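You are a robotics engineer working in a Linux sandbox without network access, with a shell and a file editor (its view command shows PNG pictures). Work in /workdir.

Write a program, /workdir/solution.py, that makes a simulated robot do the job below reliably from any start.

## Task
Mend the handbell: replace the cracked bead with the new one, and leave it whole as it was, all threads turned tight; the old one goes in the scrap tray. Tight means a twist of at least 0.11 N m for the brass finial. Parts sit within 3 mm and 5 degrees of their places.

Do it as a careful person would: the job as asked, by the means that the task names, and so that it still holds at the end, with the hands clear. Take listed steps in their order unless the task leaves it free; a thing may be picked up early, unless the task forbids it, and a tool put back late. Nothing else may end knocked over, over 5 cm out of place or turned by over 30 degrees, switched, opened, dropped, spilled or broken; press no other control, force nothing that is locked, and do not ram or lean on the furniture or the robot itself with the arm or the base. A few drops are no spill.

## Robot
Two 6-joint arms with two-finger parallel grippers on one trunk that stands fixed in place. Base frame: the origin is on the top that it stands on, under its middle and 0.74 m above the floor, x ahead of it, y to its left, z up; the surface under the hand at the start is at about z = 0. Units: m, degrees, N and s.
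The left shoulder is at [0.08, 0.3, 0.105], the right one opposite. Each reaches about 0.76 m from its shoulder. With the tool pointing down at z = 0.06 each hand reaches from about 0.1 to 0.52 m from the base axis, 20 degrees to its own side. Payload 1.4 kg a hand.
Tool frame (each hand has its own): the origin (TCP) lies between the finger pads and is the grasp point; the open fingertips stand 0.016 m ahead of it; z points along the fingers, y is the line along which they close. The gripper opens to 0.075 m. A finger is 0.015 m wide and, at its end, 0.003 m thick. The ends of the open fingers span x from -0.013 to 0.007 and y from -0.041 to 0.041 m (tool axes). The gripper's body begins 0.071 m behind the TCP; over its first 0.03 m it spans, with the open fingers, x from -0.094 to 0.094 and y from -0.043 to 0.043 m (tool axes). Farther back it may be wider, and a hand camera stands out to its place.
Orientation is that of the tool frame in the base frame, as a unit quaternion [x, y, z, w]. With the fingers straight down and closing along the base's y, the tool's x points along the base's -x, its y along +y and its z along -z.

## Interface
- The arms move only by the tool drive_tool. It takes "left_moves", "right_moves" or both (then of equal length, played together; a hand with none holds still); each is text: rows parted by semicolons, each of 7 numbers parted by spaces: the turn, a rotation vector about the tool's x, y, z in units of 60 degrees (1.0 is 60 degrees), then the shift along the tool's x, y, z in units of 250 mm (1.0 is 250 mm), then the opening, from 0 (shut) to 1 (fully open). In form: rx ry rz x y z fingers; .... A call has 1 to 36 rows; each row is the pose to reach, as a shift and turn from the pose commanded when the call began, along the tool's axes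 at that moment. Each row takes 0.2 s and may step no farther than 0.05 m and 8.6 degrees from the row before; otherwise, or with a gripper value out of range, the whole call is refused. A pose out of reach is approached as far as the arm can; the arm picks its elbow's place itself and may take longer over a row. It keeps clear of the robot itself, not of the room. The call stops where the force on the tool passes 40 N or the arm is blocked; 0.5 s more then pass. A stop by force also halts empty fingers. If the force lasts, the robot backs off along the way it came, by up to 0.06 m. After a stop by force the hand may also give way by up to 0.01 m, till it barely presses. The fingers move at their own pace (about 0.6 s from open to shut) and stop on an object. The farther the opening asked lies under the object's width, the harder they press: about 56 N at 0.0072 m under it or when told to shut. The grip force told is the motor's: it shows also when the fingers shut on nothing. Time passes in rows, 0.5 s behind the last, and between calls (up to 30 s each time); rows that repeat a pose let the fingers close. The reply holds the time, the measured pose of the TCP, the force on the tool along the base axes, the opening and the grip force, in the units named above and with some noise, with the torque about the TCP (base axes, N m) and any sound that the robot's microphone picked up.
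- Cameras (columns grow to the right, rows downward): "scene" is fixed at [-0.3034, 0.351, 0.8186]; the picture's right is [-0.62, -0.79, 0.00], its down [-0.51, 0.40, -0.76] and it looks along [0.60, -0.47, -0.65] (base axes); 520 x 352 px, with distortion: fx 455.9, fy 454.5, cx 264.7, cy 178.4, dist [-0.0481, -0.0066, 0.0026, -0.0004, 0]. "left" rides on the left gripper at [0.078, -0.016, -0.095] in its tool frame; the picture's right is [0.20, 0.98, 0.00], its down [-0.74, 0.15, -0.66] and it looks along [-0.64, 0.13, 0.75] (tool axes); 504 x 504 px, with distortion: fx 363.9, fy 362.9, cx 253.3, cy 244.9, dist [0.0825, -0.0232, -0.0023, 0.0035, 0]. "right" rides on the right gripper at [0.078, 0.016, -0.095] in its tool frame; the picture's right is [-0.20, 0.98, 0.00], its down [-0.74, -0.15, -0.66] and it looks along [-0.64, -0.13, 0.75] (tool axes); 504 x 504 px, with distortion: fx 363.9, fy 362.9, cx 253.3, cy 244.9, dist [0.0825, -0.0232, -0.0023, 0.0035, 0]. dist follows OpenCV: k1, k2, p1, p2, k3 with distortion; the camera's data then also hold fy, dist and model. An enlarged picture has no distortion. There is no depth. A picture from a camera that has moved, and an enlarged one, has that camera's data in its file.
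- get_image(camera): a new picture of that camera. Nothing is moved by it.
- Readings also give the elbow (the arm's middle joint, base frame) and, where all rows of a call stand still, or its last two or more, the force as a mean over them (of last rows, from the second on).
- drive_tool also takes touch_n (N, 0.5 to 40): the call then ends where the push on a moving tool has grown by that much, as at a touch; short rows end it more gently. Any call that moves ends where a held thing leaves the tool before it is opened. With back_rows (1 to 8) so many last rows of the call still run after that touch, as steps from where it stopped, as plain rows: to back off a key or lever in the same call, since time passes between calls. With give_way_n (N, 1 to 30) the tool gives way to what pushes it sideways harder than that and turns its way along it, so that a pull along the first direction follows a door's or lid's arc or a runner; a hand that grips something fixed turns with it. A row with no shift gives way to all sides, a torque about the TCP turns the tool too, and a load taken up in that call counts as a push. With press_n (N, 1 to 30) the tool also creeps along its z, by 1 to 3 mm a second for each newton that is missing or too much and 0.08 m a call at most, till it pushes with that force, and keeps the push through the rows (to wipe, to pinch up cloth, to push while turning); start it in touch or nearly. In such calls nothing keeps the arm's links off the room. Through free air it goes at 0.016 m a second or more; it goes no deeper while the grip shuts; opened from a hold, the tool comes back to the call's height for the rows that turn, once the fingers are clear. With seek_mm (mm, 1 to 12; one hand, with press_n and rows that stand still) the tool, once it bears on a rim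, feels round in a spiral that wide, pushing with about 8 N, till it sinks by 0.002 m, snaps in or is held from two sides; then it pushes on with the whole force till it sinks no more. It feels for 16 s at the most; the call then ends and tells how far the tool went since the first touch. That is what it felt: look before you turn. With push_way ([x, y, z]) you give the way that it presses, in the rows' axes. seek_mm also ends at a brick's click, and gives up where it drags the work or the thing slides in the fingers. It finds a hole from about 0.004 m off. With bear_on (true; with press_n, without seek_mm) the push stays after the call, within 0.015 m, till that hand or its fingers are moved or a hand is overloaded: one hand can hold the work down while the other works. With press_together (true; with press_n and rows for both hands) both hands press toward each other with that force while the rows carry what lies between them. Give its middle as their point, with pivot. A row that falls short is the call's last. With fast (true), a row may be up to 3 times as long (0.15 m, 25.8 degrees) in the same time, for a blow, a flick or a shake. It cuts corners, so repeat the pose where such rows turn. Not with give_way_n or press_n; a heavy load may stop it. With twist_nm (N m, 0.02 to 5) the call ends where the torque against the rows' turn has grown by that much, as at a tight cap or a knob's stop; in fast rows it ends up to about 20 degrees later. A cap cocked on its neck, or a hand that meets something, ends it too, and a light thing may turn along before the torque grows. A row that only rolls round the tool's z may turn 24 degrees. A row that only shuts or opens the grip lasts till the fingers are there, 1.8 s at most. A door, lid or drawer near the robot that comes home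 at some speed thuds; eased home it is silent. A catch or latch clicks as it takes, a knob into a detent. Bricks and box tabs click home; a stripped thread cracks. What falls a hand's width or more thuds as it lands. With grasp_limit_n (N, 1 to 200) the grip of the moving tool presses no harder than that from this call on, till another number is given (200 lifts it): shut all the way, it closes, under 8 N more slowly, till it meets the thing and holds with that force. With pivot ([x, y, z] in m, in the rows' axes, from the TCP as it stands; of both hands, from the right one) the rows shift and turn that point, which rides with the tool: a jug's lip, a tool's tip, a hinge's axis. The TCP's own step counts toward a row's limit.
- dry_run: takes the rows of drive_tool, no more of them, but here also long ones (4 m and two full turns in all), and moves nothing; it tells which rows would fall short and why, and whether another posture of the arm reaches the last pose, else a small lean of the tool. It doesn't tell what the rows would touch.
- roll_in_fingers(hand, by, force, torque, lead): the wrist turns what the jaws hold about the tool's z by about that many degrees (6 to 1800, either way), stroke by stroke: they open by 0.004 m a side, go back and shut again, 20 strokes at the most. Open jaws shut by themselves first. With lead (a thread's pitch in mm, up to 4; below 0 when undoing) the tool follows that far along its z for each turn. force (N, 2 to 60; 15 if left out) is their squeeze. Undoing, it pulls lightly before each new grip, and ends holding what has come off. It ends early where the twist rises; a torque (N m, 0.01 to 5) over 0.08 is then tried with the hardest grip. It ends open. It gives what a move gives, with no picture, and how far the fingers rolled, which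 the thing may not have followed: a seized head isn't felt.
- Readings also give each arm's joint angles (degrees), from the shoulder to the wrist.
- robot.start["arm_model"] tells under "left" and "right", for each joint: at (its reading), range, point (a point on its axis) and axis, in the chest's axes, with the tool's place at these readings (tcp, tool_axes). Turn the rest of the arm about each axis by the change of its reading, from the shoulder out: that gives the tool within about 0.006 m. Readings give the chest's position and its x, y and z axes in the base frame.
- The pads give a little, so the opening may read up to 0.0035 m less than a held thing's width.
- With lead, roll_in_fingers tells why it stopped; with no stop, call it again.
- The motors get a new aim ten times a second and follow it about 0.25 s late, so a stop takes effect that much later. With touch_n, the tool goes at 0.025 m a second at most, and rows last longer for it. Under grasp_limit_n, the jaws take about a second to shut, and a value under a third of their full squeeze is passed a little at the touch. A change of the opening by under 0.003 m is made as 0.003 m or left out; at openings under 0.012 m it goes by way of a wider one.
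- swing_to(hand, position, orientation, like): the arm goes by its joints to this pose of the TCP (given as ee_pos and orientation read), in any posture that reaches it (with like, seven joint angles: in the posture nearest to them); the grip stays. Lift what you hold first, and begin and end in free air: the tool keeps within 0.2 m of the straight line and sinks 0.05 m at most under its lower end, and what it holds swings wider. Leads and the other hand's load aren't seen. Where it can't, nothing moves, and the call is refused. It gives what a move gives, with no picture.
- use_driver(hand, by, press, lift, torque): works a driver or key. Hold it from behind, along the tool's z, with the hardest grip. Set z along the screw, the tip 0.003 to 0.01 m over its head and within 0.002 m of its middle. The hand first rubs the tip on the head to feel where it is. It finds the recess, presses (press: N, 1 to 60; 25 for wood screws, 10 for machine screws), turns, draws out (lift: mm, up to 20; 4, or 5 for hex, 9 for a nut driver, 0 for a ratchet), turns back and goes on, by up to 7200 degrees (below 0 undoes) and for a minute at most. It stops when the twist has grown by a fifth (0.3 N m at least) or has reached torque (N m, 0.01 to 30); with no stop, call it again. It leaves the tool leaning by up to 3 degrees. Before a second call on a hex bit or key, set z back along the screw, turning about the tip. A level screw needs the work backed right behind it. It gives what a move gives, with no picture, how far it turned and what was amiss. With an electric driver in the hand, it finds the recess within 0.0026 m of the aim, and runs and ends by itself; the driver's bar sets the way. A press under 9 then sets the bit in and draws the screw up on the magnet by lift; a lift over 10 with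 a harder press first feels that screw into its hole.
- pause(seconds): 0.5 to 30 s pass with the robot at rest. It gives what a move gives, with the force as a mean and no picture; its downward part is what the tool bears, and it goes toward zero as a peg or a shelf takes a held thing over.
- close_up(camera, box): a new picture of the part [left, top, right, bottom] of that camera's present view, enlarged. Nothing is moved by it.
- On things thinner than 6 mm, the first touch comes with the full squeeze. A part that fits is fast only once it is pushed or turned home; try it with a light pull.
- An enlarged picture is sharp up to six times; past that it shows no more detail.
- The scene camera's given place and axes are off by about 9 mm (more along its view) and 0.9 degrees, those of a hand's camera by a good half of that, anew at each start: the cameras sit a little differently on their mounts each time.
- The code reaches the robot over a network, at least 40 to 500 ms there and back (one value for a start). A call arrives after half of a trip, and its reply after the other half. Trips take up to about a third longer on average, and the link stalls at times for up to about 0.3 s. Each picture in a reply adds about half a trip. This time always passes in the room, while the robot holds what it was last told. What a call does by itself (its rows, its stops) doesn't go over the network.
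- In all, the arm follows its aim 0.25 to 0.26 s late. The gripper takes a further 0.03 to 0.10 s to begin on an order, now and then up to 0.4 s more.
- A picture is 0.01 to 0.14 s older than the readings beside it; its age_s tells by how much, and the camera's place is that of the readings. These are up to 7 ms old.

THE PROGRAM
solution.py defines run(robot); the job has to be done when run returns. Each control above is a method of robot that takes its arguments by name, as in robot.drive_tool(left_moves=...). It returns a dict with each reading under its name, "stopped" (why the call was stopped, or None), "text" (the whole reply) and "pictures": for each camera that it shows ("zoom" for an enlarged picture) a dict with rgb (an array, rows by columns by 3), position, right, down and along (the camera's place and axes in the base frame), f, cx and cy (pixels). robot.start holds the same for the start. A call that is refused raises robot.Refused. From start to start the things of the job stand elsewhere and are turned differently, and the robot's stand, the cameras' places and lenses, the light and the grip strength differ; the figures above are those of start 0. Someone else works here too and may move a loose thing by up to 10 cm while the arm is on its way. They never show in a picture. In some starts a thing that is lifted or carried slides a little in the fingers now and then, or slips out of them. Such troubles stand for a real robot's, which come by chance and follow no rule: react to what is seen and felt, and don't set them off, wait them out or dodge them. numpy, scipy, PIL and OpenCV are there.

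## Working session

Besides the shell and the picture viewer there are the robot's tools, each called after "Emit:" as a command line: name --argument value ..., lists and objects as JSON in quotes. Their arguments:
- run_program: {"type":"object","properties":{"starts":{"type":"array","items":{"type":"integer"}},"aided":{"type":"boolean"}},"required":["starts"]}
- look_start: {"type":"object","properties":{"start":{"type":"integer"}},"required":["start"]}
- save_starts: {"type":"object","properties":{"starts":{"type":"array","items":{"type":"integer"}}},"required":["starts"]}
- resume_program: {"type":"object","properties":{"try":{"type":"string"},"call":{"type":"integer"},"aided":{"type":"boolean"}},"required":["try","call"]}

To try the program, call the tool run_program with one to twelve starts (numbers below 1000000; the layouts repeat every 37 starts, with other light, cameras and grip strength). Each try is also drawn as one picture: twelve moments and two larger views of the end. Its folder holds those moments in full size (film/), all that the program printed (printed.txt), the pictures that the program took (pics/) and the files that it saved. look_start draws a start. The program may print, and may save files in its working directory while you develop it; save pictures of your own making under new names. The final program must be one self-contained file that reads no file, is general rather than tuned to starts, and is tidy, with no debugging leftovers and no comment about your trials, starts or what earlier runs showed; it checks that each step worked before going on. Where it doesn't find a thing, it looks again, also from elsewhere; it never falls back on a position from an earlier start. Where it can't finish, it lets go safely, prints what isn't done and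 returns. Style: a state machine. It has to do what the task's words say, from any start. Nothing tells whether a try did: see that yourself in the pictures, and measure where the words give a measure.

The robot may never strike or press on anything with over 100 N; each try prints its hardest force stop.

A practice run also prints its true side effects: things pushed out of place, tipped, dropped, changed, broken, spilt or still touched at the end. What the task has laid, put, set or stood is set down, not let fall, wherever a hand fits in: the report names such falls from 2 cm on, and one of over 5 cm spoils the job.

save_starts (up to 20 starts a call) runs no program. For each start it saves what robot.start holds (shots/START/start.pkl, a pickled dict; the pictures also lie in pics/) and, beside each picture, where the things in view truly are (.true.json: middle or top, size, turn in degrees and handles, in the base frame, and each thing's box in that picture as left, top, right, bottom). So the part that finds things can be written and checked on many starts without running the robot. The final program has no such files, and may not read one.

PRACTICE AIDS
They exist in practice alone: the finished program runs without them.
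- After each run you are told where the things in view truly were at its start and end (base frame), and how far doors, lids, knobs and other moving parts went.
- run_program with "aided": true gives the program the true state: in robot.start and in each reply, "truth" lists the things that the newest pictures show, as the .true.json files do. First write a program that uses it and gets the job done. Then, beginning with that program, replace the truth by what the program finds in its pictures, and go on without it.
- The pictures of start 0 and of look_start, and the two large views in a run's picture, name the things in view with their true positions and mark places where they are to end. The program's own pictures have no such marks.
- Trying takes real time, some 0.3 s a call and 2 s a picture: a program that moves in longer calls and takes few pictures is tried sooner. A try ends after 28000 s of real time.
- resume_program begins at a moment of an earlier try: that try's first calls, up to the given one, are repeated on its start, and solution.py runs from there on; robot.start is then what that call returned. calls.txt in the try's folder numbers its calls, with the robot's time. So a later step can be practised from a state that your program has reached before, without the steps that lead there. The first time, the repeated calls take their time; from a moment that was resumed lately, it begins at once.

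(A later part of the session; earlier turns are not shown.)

Emit:
run_program --starts '[72,53,55,40,48,59,66,71,73]' --aided true

```text
start 72: the program ran to its end; ended at 816 s after 602 calls; force stops 0; side effects: none; picture: runs/049_start72/film.png
truly, at the start (base frame, m): brass bell middle [0.318, -0.312, 0.077], turned -29.0 degrees; new bead middle [0.403, -0.317, 0.012], turned -73.0 degrees; green barrel bead middle [0.318, -0.313, 0.108], turned -29.0 degrees; orange faceted bead middle [0.318, -0.313, 0.128], turned -29.0 degrees; brass finial middle [0.318, -0.312, 0.158], turned -30.0 degrees; cracked bead middle [0.318, -0.312, 0.074], turned -29.0 degrees; scrap top [0.397, -0.123, 0.004], turned 22.0 degrees; teal stone middle [0.42, 0.295, 0.009], turned -90.0 degrees; white stone middle [0.355, 0.295, 0.007], turned -90.0 degrees; blue stone middle [0.42, 0.355, 0.008], turned -90.0 degrees; red stone middle [0.355, 0.355, 0.009], turned -90.0 degrees; red stone middle [0.29, 0.295, 0.009], turned -90.0 degrees; scrap tray middle [0.397, -0.123, 0.012], turned 22.0 degrees; gilt collar middle [0.383, 0.54, 0.019], turned -90.0 degrees; leaflet middle [0.61, -0.048, 0.133], turned -91.0 degrees; leaflet middle [0.644, 0.54, 0.133], turned -90.0 degrees
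truly, at the end (base frame, m): brass bell middle [0.311, -0.311, 0.077], turned -32.0 degrees; new bead middle [0.31, -0.311, 0.074], turned -32.0 degrees; green barrel bead middle [0.31, -0.311, 0.108], turned -34.0 degrees; orange faceted bead middle [0.31, -0.311, 0.128], turned -35.0 degrees; silver fluted bead middle [0.31, -0.311, 0.141], turned -36.0 degrees; brass finial middle [0.311, -0.311, 0.158], turned -12.0 degrees; cracked bead middle [0.399, -0.126, 0.016], turned 1.0 degrees; scrap top [0.397, -0.123, 0.004], turned 22.0 degrees; teal stone middle [0.42, 0.295, 0.009], turned -90.0 degrees; white stone middle [0.355, 0.295, 0.007], turned -90.0 degrees; blue stone middle [0.42, 0.355, 0.008], turned -90.0 degrees; red stone middle [0.355, 0.355, 0.009], turned -90.0 degrees; red stone middle [0.29, 0.295, 0.009], turned -90.0 degrees; scrap tray middle [0.397, -0.123, 0.012], turned 22.0 degrees; gilt collar middle [0.383, 0.54, 0.019], turned -90.0 degrees; leaflet middle [0.644, 0.54, 0.133], turned -90.0 degrees
tight 0.07 [0.09, 0.08, 0.08, 0.16, 0.17, 0.24, 0.28, 0.31] grip 59.8
rise 0.29 troubles 0
The bell is mended.
calls 602 t 816 cpu 22 last inspect

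start 53: the program ran to its end; ended at 1101 s after 719 calls; force stops 0; side effects: none; picture: runs/049_start53/film.png
truly, at the start (base frame, m): brass bell middle [0.31, -0.081, 0.077], turned -69.0 degrees; new bead middle [0.254, -0.168, 0.012], turned -64.0 degrees; silver fluted bead middle [0.31, -0.081, 0.091], turned -69.0 degrees; green barrel bead middle [0.31, -0.081, 0.108], turned -69.0 degrees; orange faceted bead middle [0.31, -0.081, 0.128], turned -69.0 degrees; silver fluted bead middle [0.31, -0.081, 0.141], turned -69.0 degrees; brass finial middle [0.31, -0.081, 0.158], turned -69.0 degrees; cracked bead middle [0.31, -0.081, 0.074], turned -69.0 degrees; scrap top [0.373, 0.099, 0.004], turned 74.0 degrees; teal stone middle [0.42, 0.445, 0.009], turned -90.0 degrees; white stone middle [0.355, 0.445, 0.007], turned -90.0 degrees; scrap tray middle [0.373, 0.099, 0.012], turned 74.0 degrees; leaflet middle [0.574, 0.108, 0.133], turned -87.0 degrees; pink bead stock jar middle [0.68, -0.41, 0.054], turned -81.0 degrees
truly, at the end (base frame, m): brass bell middle [0.305, -0.093, 0.077], turned -71.0 degrees; new bead middle [0.305, -0.093, 0.074], turned -58.0 degrees; silver fluted bead middle [0.305, -0.093, 0.091], turned -69.0 degrees; green barrel bead middle [0.306, -0.093, 0.108], turned -72.0 degrees; orange faceted bead middle [0.306, -0.093, 0.128], turned -72.0 degrees; silver fluted bead middle [0.305, -0.093, 0.141], turned -73.0 degrees; brass finial middle [0.305, -0.093, 0.158], turned -80.0 degrees; cracked bead middle [0.379, 0.103, 0.016], turned -57.0 degrees; scrap top [0.373, 0.099, 0.004], turned 75.0 degrees; teal stone middle [0.42, 0.445, 0.009], turned -90.0 degrees; white stone middle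 [0.355, 0.445, 0.007], turned -90.0 degrees; scrap tray middle [0.373, 0.099, 0.012], turned 75.0 degrees; leaflet middle [0.574, 0.108, 0.133], turned -87.0 degrees; pink bead stock jar middle [0.68, -0.41, 0.054], turned -81.0 degrees
tight 0.05 [0.11, 0.14, 0.13, 0.15, 0.18, 0.23, 0.25, 0.27] grip 55.8
rise 0.09 troubles 0
The bell is mended.
calls 719 t 1100 cpu 29 last inspect

start 55: the program ran to its end; ended at 859 s after 604 calls; force stops 0; side effects: none; picture: runs/049_start55/film.png
truly, at the start (base frame, m): brass bell middle [0.197, -0.035, 0.077], turned -126.0 degrees; new bead middle [0.306, -0.193, 0.012], turned -70.0 degrees; silver fluted bead middle [0.197, -0.035, 0.091], turned -126.0 degrees; green barrel bead middle [0.197, -0.035, 0.108], turned -126.0 degrees; orange faceted bead middle [0.197, -0.035, 0.128], turned -126.0 degrees; silver fluted bead middle [0.197, -0.035, 0.141], turned -126.0 degrees; brass finial middle [0.197, -0.035, 0.158], turned -126.0 degrees; cracked bead middle [0.197, -0.035, 0.074], turned -126.0 degrees; scrap top [0.34, 0.06, 0.004], turned -90.0 degrees; teal stone middle [0.37, 0.295, 0.009], turned -90.0 degrees; blue stone middle [0.37, 0.355, 0.008], turned -90.0 degrees; white stone middle [0.305, 0.295, 0.007], turned -90.0 degrees; red stone middle [0.24, 0.295, 0.009], turned -90.0 degrees; leaflet middle [0.573, -0.117, 0.133], turned -81.0 degrees; scrap tray middle [0.34, 0.06, 0.012], turned -90.0 degrees; leaflet middle [0.594, 0.54, 0.133], turned -90.0 degrees
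truly, at the end (base frame, m): brass bell middle [0.193, -0.042, 0.077], turned -134.0 degrees; new bead middle [0.193, -0.042, 0.074], turned -22.0 degrees; silver fluted bead middle [0.193, -0.042, 0.091], turned -135.0 degrees; green barrel bead middle [0.193, -0.042, 0.108], turned -140.0 degrees; orange faceted bead middle [0.193, -0.042, 0.128], turned -135.0 degrees; silver fluted bead middle [0.194, -0.042, 0.141], turned -136.0 degrees; brass finial middle [0.193, -0.042, 0.158], turned -56.0 degrees; cracked bead middle [0.348, 0.059, 0.016], turned -137.0 degrees; scrap top [0.34, 0.06, 0.004], turned -90.0 degrees; teal stone middle [0.37, 0.295, 0.009], turned -90.0 degrees; blue stone middle [0.37, 0.355, 0.008], turned -90.0 degrees; white stone middle [0.305, 0.295, 0.007], turned -90.0 degrees; red stone middle [0.305, 0.355, 0.009], turned -90.0 degrees; red stone middle [0.24, 0.295, 0.009], turned -90.0 degrees; scrap tray middle [0.34, 0.06, 0.012], turned -90.0 degrees; leaflet middle [0.594, 0.54, 0.133], turned -90.0 degrees
tight 0.07 [0.12, 0.24, 0.19, 0.2, 0.26, 0.3, 0.29] grip 54.7
rise 0.15 troubles 0
The bell is mended.
calls 604 t 858 cpu 23 last inspect

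start 40: the program ran to its end; ended at 907 s after 601 calls; force stops 0; side effects: none; picture: runs/049_start40/film.png
truly, at the start (base frame, m): brass bell middle [0.337, -0.097, 0.077], turned -151.0 degrees; silver fluted bead middle [0.337, -0.097, 0.091], turned -151.0 degrees; green barrel bead middle [0.337, -0.097, 0.108], turned -151.0 degrees; orange faceted bead middle [0.337, -0.097, 0.128], turned -151.0 degrees; silver fluted bead middle [0.337, -0.097, 0.141], turned -151.0 degrees; brass finial middle [0.337, -0.097, 0.158], turned -151.0 degrees; cracked bead middle [0.337, -0.097, 0.074], turned -151.0 degrees; scrap top [0.285, 0.037, 0.004], turned 43.0 degrees; teal stone middle [0.37, 0.395, 0.009], turned -90.0 degrees; white stone middle [0.305, 0.395, 0.007], turned -90.0 degrees; blue stone middle [0.37, 0.455, 0.008], turned -90.0 degrees; red stone middle [0.305, 0.455, 0.009], turned -90.0 degrees; red stone middle [0.24, 0.395, 0.009], turned -90.0 degrees; white stone middle [0.24, 0.455, 0.007], turned -90.0 degrees; pink bead stock jar middle [0.63, -0.46, 0.054], turned -81.0 degrees; scrap tray middle [0.285, 0.037, 0.012], turned 43.0 degrees
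truly, at the end (base frame, m): green barrel bead middle [0.332, -0.105, 0.108], turned -156.0 degrees; orange faceted bead middle [0.332, -0.106, 0.128], turned -157.0 degrees; silver fluted bead middle [0.332, -0.106, 0.141], turned -156.0 degrees; brass finial middle [0.332, -0.105, 0.158], turned -100.0 degrees; teal stone middle [0.37, 0.395, 0.009], turned -90.0 degrees; white stone middle [0.305, 0.395, 0.007], turned -90.0 degrees; blue stone middle [0.37, 0.455, 0.008], turned -90.0 degrees; red stone middle [0.305, 0.455, 0.009], turned -90.0 degrees; red stone middle [0.24, 0.395, 0.009], turned -90.0 degrees; white stone middle [0.24, 0.455, 0.007], turned -90.0 degrees; scrap tray middle [0.285, 0.037, 0.012], turned 43.0 degrees; leaflet middle [0.598, 0.046, 0.133], turned -91.0 degrees; gilt collar middle [0.333, 0.64, 0.019], turned -90.0 degrees; pink bead stock jar middle [0.63, -0.46, 0.054], turned -81.0 degrees; leaflet middle [0.594, 0.64, 0.133], turned -90.0 degrees
tight 0.09 [0.1, 0.14, 0.19, 0.26, 0.3, 0.29] grip 58.3
rise 0.04 troubles 0
The bell is mended.
calls 601 t 907 cpu 26 last inspect

start 48: the program ran to its end; ended at 834 s after 624 calls; force stops 0; side effects: none; picture: runs/049_start48/film.png
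truly, at the start (base frame, m): brass bell middle [0.309, -0.102, 0.077], turned -76.0 degrees; new bead middle [0.312, -0.213, 0.012], turned -53.0 degrees; silver fluted bead middle [0.309, -0.102, 0.091], turned -76.0 degrees; green barrel bead middle [0.309, -0.102, 0.108], turned -76.0 degrees; orange faceted bead middle [0.309, -0.102, 0.128], turned -76.0 degrees; silver fluted bead middle [0.309, -0.102, 0.141], turned -76.0 degrees; brass finial middle [0.309, -0.102, 0.158], turned -76.0 degrees; cracked bead middle [0.309, -0.102, 0.074], turned -76.0 degrees; scrap top [0.231, 0.042, 0.004], turned 74.0 degrees; teal stone middle [0.32, 0.395, 0.009], turned -90.0 degrees; pink bead stock jar middle [0.58, -0.46, 0.054], turned -81.0 degrees; leaflet middle [0.516, -0.027, 0.133], turned -87.0 degrees; scrap tray middle [0.231, 0.042, 0.012], turned 74.0 degrees; leaflet middle [0.544, 0.64, 0.133], turned -90.0 degrees
truly, at the end (base frame, m): brass bell middle [0.304, -0.108, 0.077], turned -78.0 degrees; new bead middle [0.304, -0.108, 0.074], turned -37.0 degrees; silver fluted bead middle [0.304, -0.108, 0.091], turned -78.0 degrees; green barrel bead middle [0.304, -0.108, 0.108], turned -79.0 degrees; orange faceted bead middle [0.304, -0.108, 0.128], turned -80.0 degrees; silver fluted bead middle [0.304, -0.108, 0.141], turned -79.0 degrees; brass finial middle [0.304, -0.108, 0.158], turned -30.0 degrees; cracked bead middle [0.235, 0.048, 0.016], turned -52.0 degrees; scrap top [0.231, 0.042, 0.004], turned 74.0 degrees; teal stone middle [0.32, 0.395, 0.009], turned -90.0 degrees; scrap tray middle [0.231, 0.042, 0.012], turned 74.0 degrees; leaflet middle [0.516, -0.027, 0.133], turned -87.0 degrees; pink bead stock jar middle [0.58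, -0.46, 0.054], turned -81.0 degrees; leaflet middle [0.544, 0.64, 0.133], turned -90.0 degrees
#430 fetch: the orange bead is not as it was
tight 0.06 [0.1, 0.15, 0.18, 0.21, 0.23, 0.34, 0.27] grip 51.9
rise 0.10 troubles 1
The bell is mended.
calls 624 t 834 cpu 27 last inspect

start 59: the program ran to its end; ended at 835 s after 573 calls; force stops 0; side effects: none; picture: runs/049_start59/film.png
truly, at the start (base frame, m): brass bell middle [0.124, -0.084, 0.077], turned -47.0 degrees; new bead middle [0.221, -0.116, 0.012], turned -90.0 degrees; silver fluted bead middle [0.124, -0.084, 0.091], turned -47.0 degrees; green barrel bead middle [0.124, -0.084, 0.108], turned -47.0 degrees; orange faceted bead middle [0.124, -0.084, 0.128], turned -47.0 degrees; silver fluted bead middle [0.124, -0.084, 0.141], turned -47.0 degrees; brass finial middle [0.124, -0.084, 0.158], turned -47.0 degrees; cracked bead middle [0.124, -0.084, 0.074], turned -47.0 degrees; scrap top [0.381, -0.071, 0.004], turned -95.0 degrees; teal stone middle [0.37, 0.345, 0.009], turned -90.0 degrees; blue stone middle [0.37, 0.405, 0.008], turned -90.0 degrees; scrap tray middle [0.381, -0.071, 0.012], turned -95.0 degrees; leaflet middle [0.587, -0.035, 0.133], turned -89.0 degrees; pink bead stock jar middle [0.63, -0.51, 0.054], turned -81.0 degrees; leaflet middle [0.594, 0.59, 0.133], turned -90.0 degrees
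truly, at the end (base frame, m): brass bell middle [0.125, -0.094, 0.077], turned -51.0 degrees; new bead middle [0.125, -0.094, 0.074], turned -59.0 degrees; silver fluted bead middle [0.125, -0.094, 0.091], turned -51.0 degrees; green barrel bead middle [0.125, -0.094, 0.108], turned -52.0 degrees; orange faceted bead middle [0.125, -0.094, 0.128], turned -53.0 degrees; silver fluted bead middle [0.125, -0.094, 0.141], turned -54.0 degrees; brass finial middle [0.125, -0.094, 0.158], turned 3.0 degrees; cracked bead middle [0.402, -0.061, 0.018], turned -18.0 degrees; scrap top [0.381, -0.071, 0.004], turned -95.0 degrees; teal stone middle [0.37, 0.345, 0.009], turned -90.0 degrees; blue stone middle [0.37, 0.405, 0.008], turned -90.0 degrees; scrap tray middle [0.381, -0.071, 0.012], turned -95.0 degrees; leaflet middle [0.594, 0.59, 0.133], turned -90.0 degrees; leaflet middle [0.587, -0.035, 0.133], turned -89.0 degrees; pink bead stock jar middle [0.63, -0.51, 0.054], turned -81.0 degrees
#302 fetch: the new bead is not as it was
tight 0.09 [0.11, 0.12, 0.2, 0.23, 0.29, 0.31] grip 60.1
rise 0.27 troubles 1
The bell is mended.
calls 573 t 835 cpu 25 last inspect

start 66: the program ran to its end; ended at 1017 s after 573 calls; force stops 0; side effects: none; picture: runs/049_start66/film.png
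truly, at the start (base frame, m): brass bell middle [0.229, -0.119, 0.077], turned -77.0 degrees; silver fluted bead middle [0.229, -0.119, 0.091], turned -77.0 degrees; green barrel bead middle [0.229, -0.119, 0.108], turned -77.0 degrees; orange faceted bead middle [0.229, -0.119, 0.128], turned -77.0 degrees; silver fluted bead middle [0.229, -0.119, 0.141], turned -77.0 degrees; brass finial middle [0.229, -0.119, 0.158], turned -77.0 degrees; cracked bead middle [0.229, -0.119, 0.074], turned -77.0 degrees; scrap top [0.334, 0.02, 0.004], turned 3.0 degrees; teal stone middle [0.32, 0.395, 0.009], turned -90.0 degrees; pink bead stock jar middle [0.58, -0.46, 0.054], turned -81.0 degrees; scrap tray middle [0.334, 0.02, 0.012], turned 3.0 degrees; leaflet middle [0.534, 0.003, 0.133], turned -85.0 degrees; leaflet middle [0.544, 0.64, 0.133], turned -90.0 degrees
truly, at the end (base frame, m): brass bell middle [0.222, -0.124, 0.077], turned -82.0 degrees; new bead middle [0.222, -0.124, 0.074], turned -38.0 degrees; silver fluted bead middle [0.222, -0.124, 0.091], turned -82.0 degrees; green barrel bead middle [0.222, -0.124, 0.108], turned -83.0 degrees; orange faceted bead middle [0.222, -0.124, 0.128], turned -83.0 degrees; silver fluted bead middle [0.222, -0.124, 0.141], turned -86.0 degrees; brass finial middle [0.222, -0.124, 0.158], turned -22.0 degrees; cracked bead middle [0.337, 0.022, 0.016], turned -76.0 degrees; scrap top [0.334, 0.02, 0.004], turned 3.0 degrees; teal stone middle [0.32, 0.395, 0.009], turned -90.0 degrees; scrap tray middle [0.334, 0.02, 0.012], turned 3.0 degrees; leaflet middle [0.534, 0.003, 0.133], turned -85.0 degrees; pink bead stock jar middle [0.58, -0.46, 0.054], turned -81.0 degrees; leaflet middle [0.544, 0.64, 0.133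], turned -90.0 degrees
tight 0.08 [0.13, 0.16, 0.23, 0.23, 0.22, 0.31, 0.28] grip 58.3
rise 0.21 troubles 0
The bell is mended.
calls 573 t 1017 cpu 24 last inspect

start 71: the program ran to its end; ended at 884 s after 597 calls; force stops 0; side effects: none; picture: runs/049_start71/film.png
truly, at the start (base frame, m): brass bell middle [0.309, -0.148, 0.077], turned -47.0 degrees; new bead middle [0.399, -0.174, 0.012], turned -72.0 degrees; silver fluted bead middle [0.309, -0.148, 0.091], turned -47.0 degrees; green barrel bead middle [0.309, -0.148, 0.108], turned -47.0 degrees; orange faceted bead middle [0.309, -0.148, 0.128], turned -47.0 degrees; silver fluted bead middle [0.309, -0.148, 0.141], turned -47.0 degrees; brass finial middle [0.309, -0.148, 0.158], turned -47.0 degrees; cracked bead middle [0.309, -0.148, 0.074], turned -47.0 degrees; scrap top [0.42, 0.008, 0.004], turned -19.0 degrees; teal stone middle [0.42, 0.395, 0.009], turned -90.0 degrees; white stone middle [0.355, 0.395, 0.007], turned -90.0 degrees; blue stone middle [0.42, 0.455, 0.008], turned -90.0 degrees; leaflet middle [0.623, -0.148, 0.133], turned -84.0 degrees; scrap tray middle [0.42, 0.008, 0.012], turned -19.0 degrees; pink bead stock jar middle [0.68, -0.46, 0.054], turned -81.0 degrees; leaflet middle [0.644, 0.64, 0.133], turned -90.0 degrees
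truly, at the end (base frame, m): brass bell middle [0.302, -0.152, 0.077], turned -54.0 degrees; new bead middle [0.303, -0.153, 0.074], turned -69.0 degrees; silver fluted bead middle [0.303, -0.152, 0.091], turned -55.0 degrees; green barrel bead middle [0.303, -0.153, 0.108], turned -54.0 degrees; orange faceted bead middle [0.303, -0.153, 0.128], turned -56.0 degrees; silver fluted bead middle [0.302, -0.153, 0.141], turned -56.0 degrees; brass finial middle [0.302, -0.152, 0.158], turned 1.0 degrees; cracked bead middle [0.424, 0.009, 0.016], turned -39.0 degrees; scrap top [0.42, 0.008, 0.004], turned -19.0 degrees; teal stone middle [0.42, 0.395, 0.009], turned -90.0 degrees; white stone middle [0.355, 0.395, 0.007], turned -90.0 degrees; blue stone middle [0.42, 0.455, 0.008], turned -90.0 degrees; scrap tray middle [0.42, 0.008, 0.012], turned -19.0 degrees; leaflet middle [0.623, -0.148, 0.133], turned -84.0 degrees; leaflet middle [0.644, 0.64, 0.133], turned -90.0 degrees; pink bead stock jar middle [0.68, -0.46, 0.054], turned -81.0 degrees
tight 0.07 [0.15, 0.15, 0.19, 0.23, 0.22, 0.27, 0.26, 0.33] grip 52.2
rise 0.13 troubles 0
The bell is mended.
calls 597 t 884 cpu 22 last inspect

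start 73: the program ran to its end; ended at 822 s after 650 calls; force stops 0; side effects: none; picture: runs/049_start73/film.png
truly, at the start (base frame, m): brass bell middle [0.285, -0.104, 0.077], turned -155.0 degrees; new bead middle [0.139, -0.231, 0.012], turned -121.0 degrees; silver fluted bead middle [0.285, -0.104, 0.091], turned -155.0 degrees; green barrel bead middle [0.285, -0.104, 0.108], turned -155.0 degrees; orange faceted bead middle [0.285, -0.104, 0.128], turned -155.0 degrees; silver fluted bead middle [0.285, -0.104, 0.141], turned -155.0 degrees; brass finial middle [0.285, -0.104, 0.158], turned -155.0 degrees; cracked bead middle [0.285, -0.104, 0.074], turned -155.0 degrees; teal stone middle [0.37, 0.295, 0.009], turned -90.0 degrees; blue stone middle [0.37, 0.355, 0.008], turned -90.0 degrees; scrap tray middle [0.34, 0.06, 0.012], turned -90.0 degrees; leaflet middle [0.551, -0.054, 0.133], turned -84.0 degrees; leaflet middle [0.594, 0.54, 0.133], turned -90.0 degrees; pink bead stock jar middle [0.63, -0.56, 0.054], turned -81.0 degrees
truly, at the end (base frame, m): brass bell middle [0.278, -0.11, 0.077], turned -158.0 degrees; new bead middle [0.278, -0.11, 0.074], turned -90.0 degrees; silver fluted bead middle [0.278, -0.11, 0.091], turned -160.0 degrees; green barrel bead middle [0.278, -0.111, 0.108], turned -159.0 degrees; orange faceted bead middle [0.278, -0.11, 0.128], turned -160.0 degrees; silver fluted bead middle [0.278, -0.11, 0.141], turned -157.0 degrees; brass finial middle [0.278, -0.11, 0.158], turned -118.0 degrees; teal stone middle [0.37, 0.295, 0.009], turned -90.0 degrees; blue stone middle [0.37, 0.355, 0.008], turned -90.0 degrees; scrap tray middle [0.34, 0.06, 0.012], turned -90.0 degrees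; leaflet middle [0.594, 0.54, 0.133], turned -90.0 degrees; leaflet middle [0.551, -0.054, 0.133], turned -84.0 degrees; pink bead stock jar middle [0.63, -0.56, 0.054], turned -81.0 degrees
#526 fetch: the finial is not as it was
tight 0.09 [0.12, 0.14, 0.2, 0.22, 0.28, 0.29] grip 54.8
rise 0.06 troubles 1
The bell is mended.
calls 650 t 822 cpu 26 last inspect
```

```bash
cd /workdir && cp -r src src_049 && wc -l src/*.py && cat mk.py && cat ed.py
```

```text
  104 src/a_geom.py
  396 src/b_vision.py
  249 src/c_arm.py
  116 src/d_room.py
  870 src/e_job.py
 1735 total
import sys,glob
a=dict(x.split('=') for x in sys.argv[1:] if '=' in x)
s=''.join(open(f).read() for f in sorted(glob.glob('/workdir/src/*.py')))
if 'final' not in sys.argv:
    r=a.get('resume','')
    if r:
        d,n=r.split(':'); r=glob.glob(f'/workdir/runs/{d}*/ck_{int(n):04d}_*')[0]; print(r)
    s+=f"\nRESUME={r!r}; UNTIL={a.get('until','')!r}; SAVE={a.get('save','1')}; EXTRA={a.get('extra','') and '/workdir/'+a['extra']!r}\n"
    s+="STATES='begin find_bell calibrate survey unscrew take_off park scrap fetch thread tighten inspect recover take_stock'.split()\n"+open('/workdir/dev.py').read()
open('/workdir/solution.py','w').write(s); compile(s,'s','exec')
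def sub(path, old, new):
    s=open(path).read(); assert s.count(old)==1,(path,old,s.count(old)); open(path,'w').write(s.replace(old,new))
def between(path, a, b, new):
    s=open(path).read(); i=s.index(a); k=s.index(b,i); open(path,'w').write(s[:i]+new+s[k:])
G,V,A,R,J=('/workdir/src/'+n+'.py' for n in ('a_geom','b_vision','c_arm','d_room','e_job'))
```

```bash
cd /workdir && cat src/a_geom.py
```

```text
"""Mends the handbell: takes the handle apart, swaps the cracked bead and builds it up again.

Lengths are in metres and angles in radians unless a name or a comment says otherwise.
"""
from contextlib import suppress
from itertools import chain, islice, product

import cv2
import numpy as np
from scipy.spatial.transform import Rotation

UP = np.array([0.0, 0.0, 1.0])
MM = 0.001
DEG = np.pi / 180


# ---------------------------------------------------------------- geometry

def norm(v):
    return float(np.linalg.norm(v))


def unit(v):
    return np.asarray(v, float) / np.linalg.norm(v, axis=-1, keepdims=True)


def flat(v):
    return np.array([v[0], v[1], 0.0])


def heading(angle):
    return np.array([np.cos(angle), np.sin(angle), 0.0])


def bearing(v):
    return float(np.arctan2(v[1], v[0]))


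def turn(v):
    """The rotation matrix of a rotation vector."""
    return cv2.Rodrigues(np.array(v, float))[0]


def turn_vector(R):
    return Rotation.from_matrix(R).as_rotvec()


def attitude(azimuth, pitch):
    """Tool axes that point down, lean outward by pitch and close across the azimuth."""
    return turn(azimuth * UP) @ turn([0, -pitch, 0]) @ np.diag([-1.0, 1.0, -1.0])


def across(axis):
    """Two unit vectors square to the axis, as columns."""
    u = unit(np.cross([0, 1, 0] if abs(axis[1]) < 0.8 else [0, 0, -1], axis))
    return np.array([u, np.cross(axis, u)]).T


class Chain:
    """The nominal kinematics of one arm."""

    JOINTS = [0, 1, 3, 4, 5, 6]
    MASSES = [1.2, 0.9, 0.45, 0.4, 0.7]

    def __init__(self, start, hand):
        model, chest = start["arm_model"][hand], np.array(start["chest position"])
        self.home = np.radians(model["at"])[self.JOINTS]
        self.limits = np.radians(model["range"])[self.JOINTS]
        self.points = np.array(model["point"])[self.JOINTS] + chest
        self.axes = unit(np.array(model["axis"])[self.JOINTS])
        self.tcp = np.array(model["tcp"]) + chest
        self.tool = Rotation.from_matrix(np.array(model["tool_axes"]).T).as_matrix()
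        self.base = flat(self.points[0])

    def forward(self, q):
        """The tool's place and axes, and a point and the axis of each joint."""
        R, shift, points, axes = np.eye(3), np.zeros(3), [], []
        for point, axis, angle in zip(self.points, self.axes, q - self.home):
            points.append(R @ point + shift)
            axes.append(R @ axis)
            R = R @ turn(axis * angle)
            shift = points[-1] - R @ point
        return R @ self.tcp + shift, R @ self.tool, np.array(points), np.array(axes)

    def inverse(self, p, R, q):
        """The joint angles near q for a pose, and whether they meet it."""
        q = q.copy()
        for _ in range(25):
            at, tool, points, axes = self.forward(q)
            error = np.r_[p - at, turn_vector(R @ tool.T)]
            if np.abs(error).max() < 1e-5:
                return q, True
            J = np.vstack([np.cross(axes, at - points).T, axes.T])
            step = np.linalg.solve(J.T @ J + 1e-5 * np.eye(6), J.T @ error)
            q = q + step * min(1.0, 0.5 / np.abs(step).max())
        return q, False

    def weight_torques(self, q):
        """Roughly what gravity loads each joint with, in N m."""
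        p, R, points, axes = self.forward(q)
        centres = np.vstack([(points[1:4] + points[2:5]) / 2, points[5], p + R @ [-0.04, 0, -0.09]])
        masses = np.triu(np.ones((6, 5)), -1) * self.MASSES
        moments = masses @ centres - masses.sum(1)[:, None] * points
        return (np.cross(moments, -9.81 * UP) * axes).sum(1)
```

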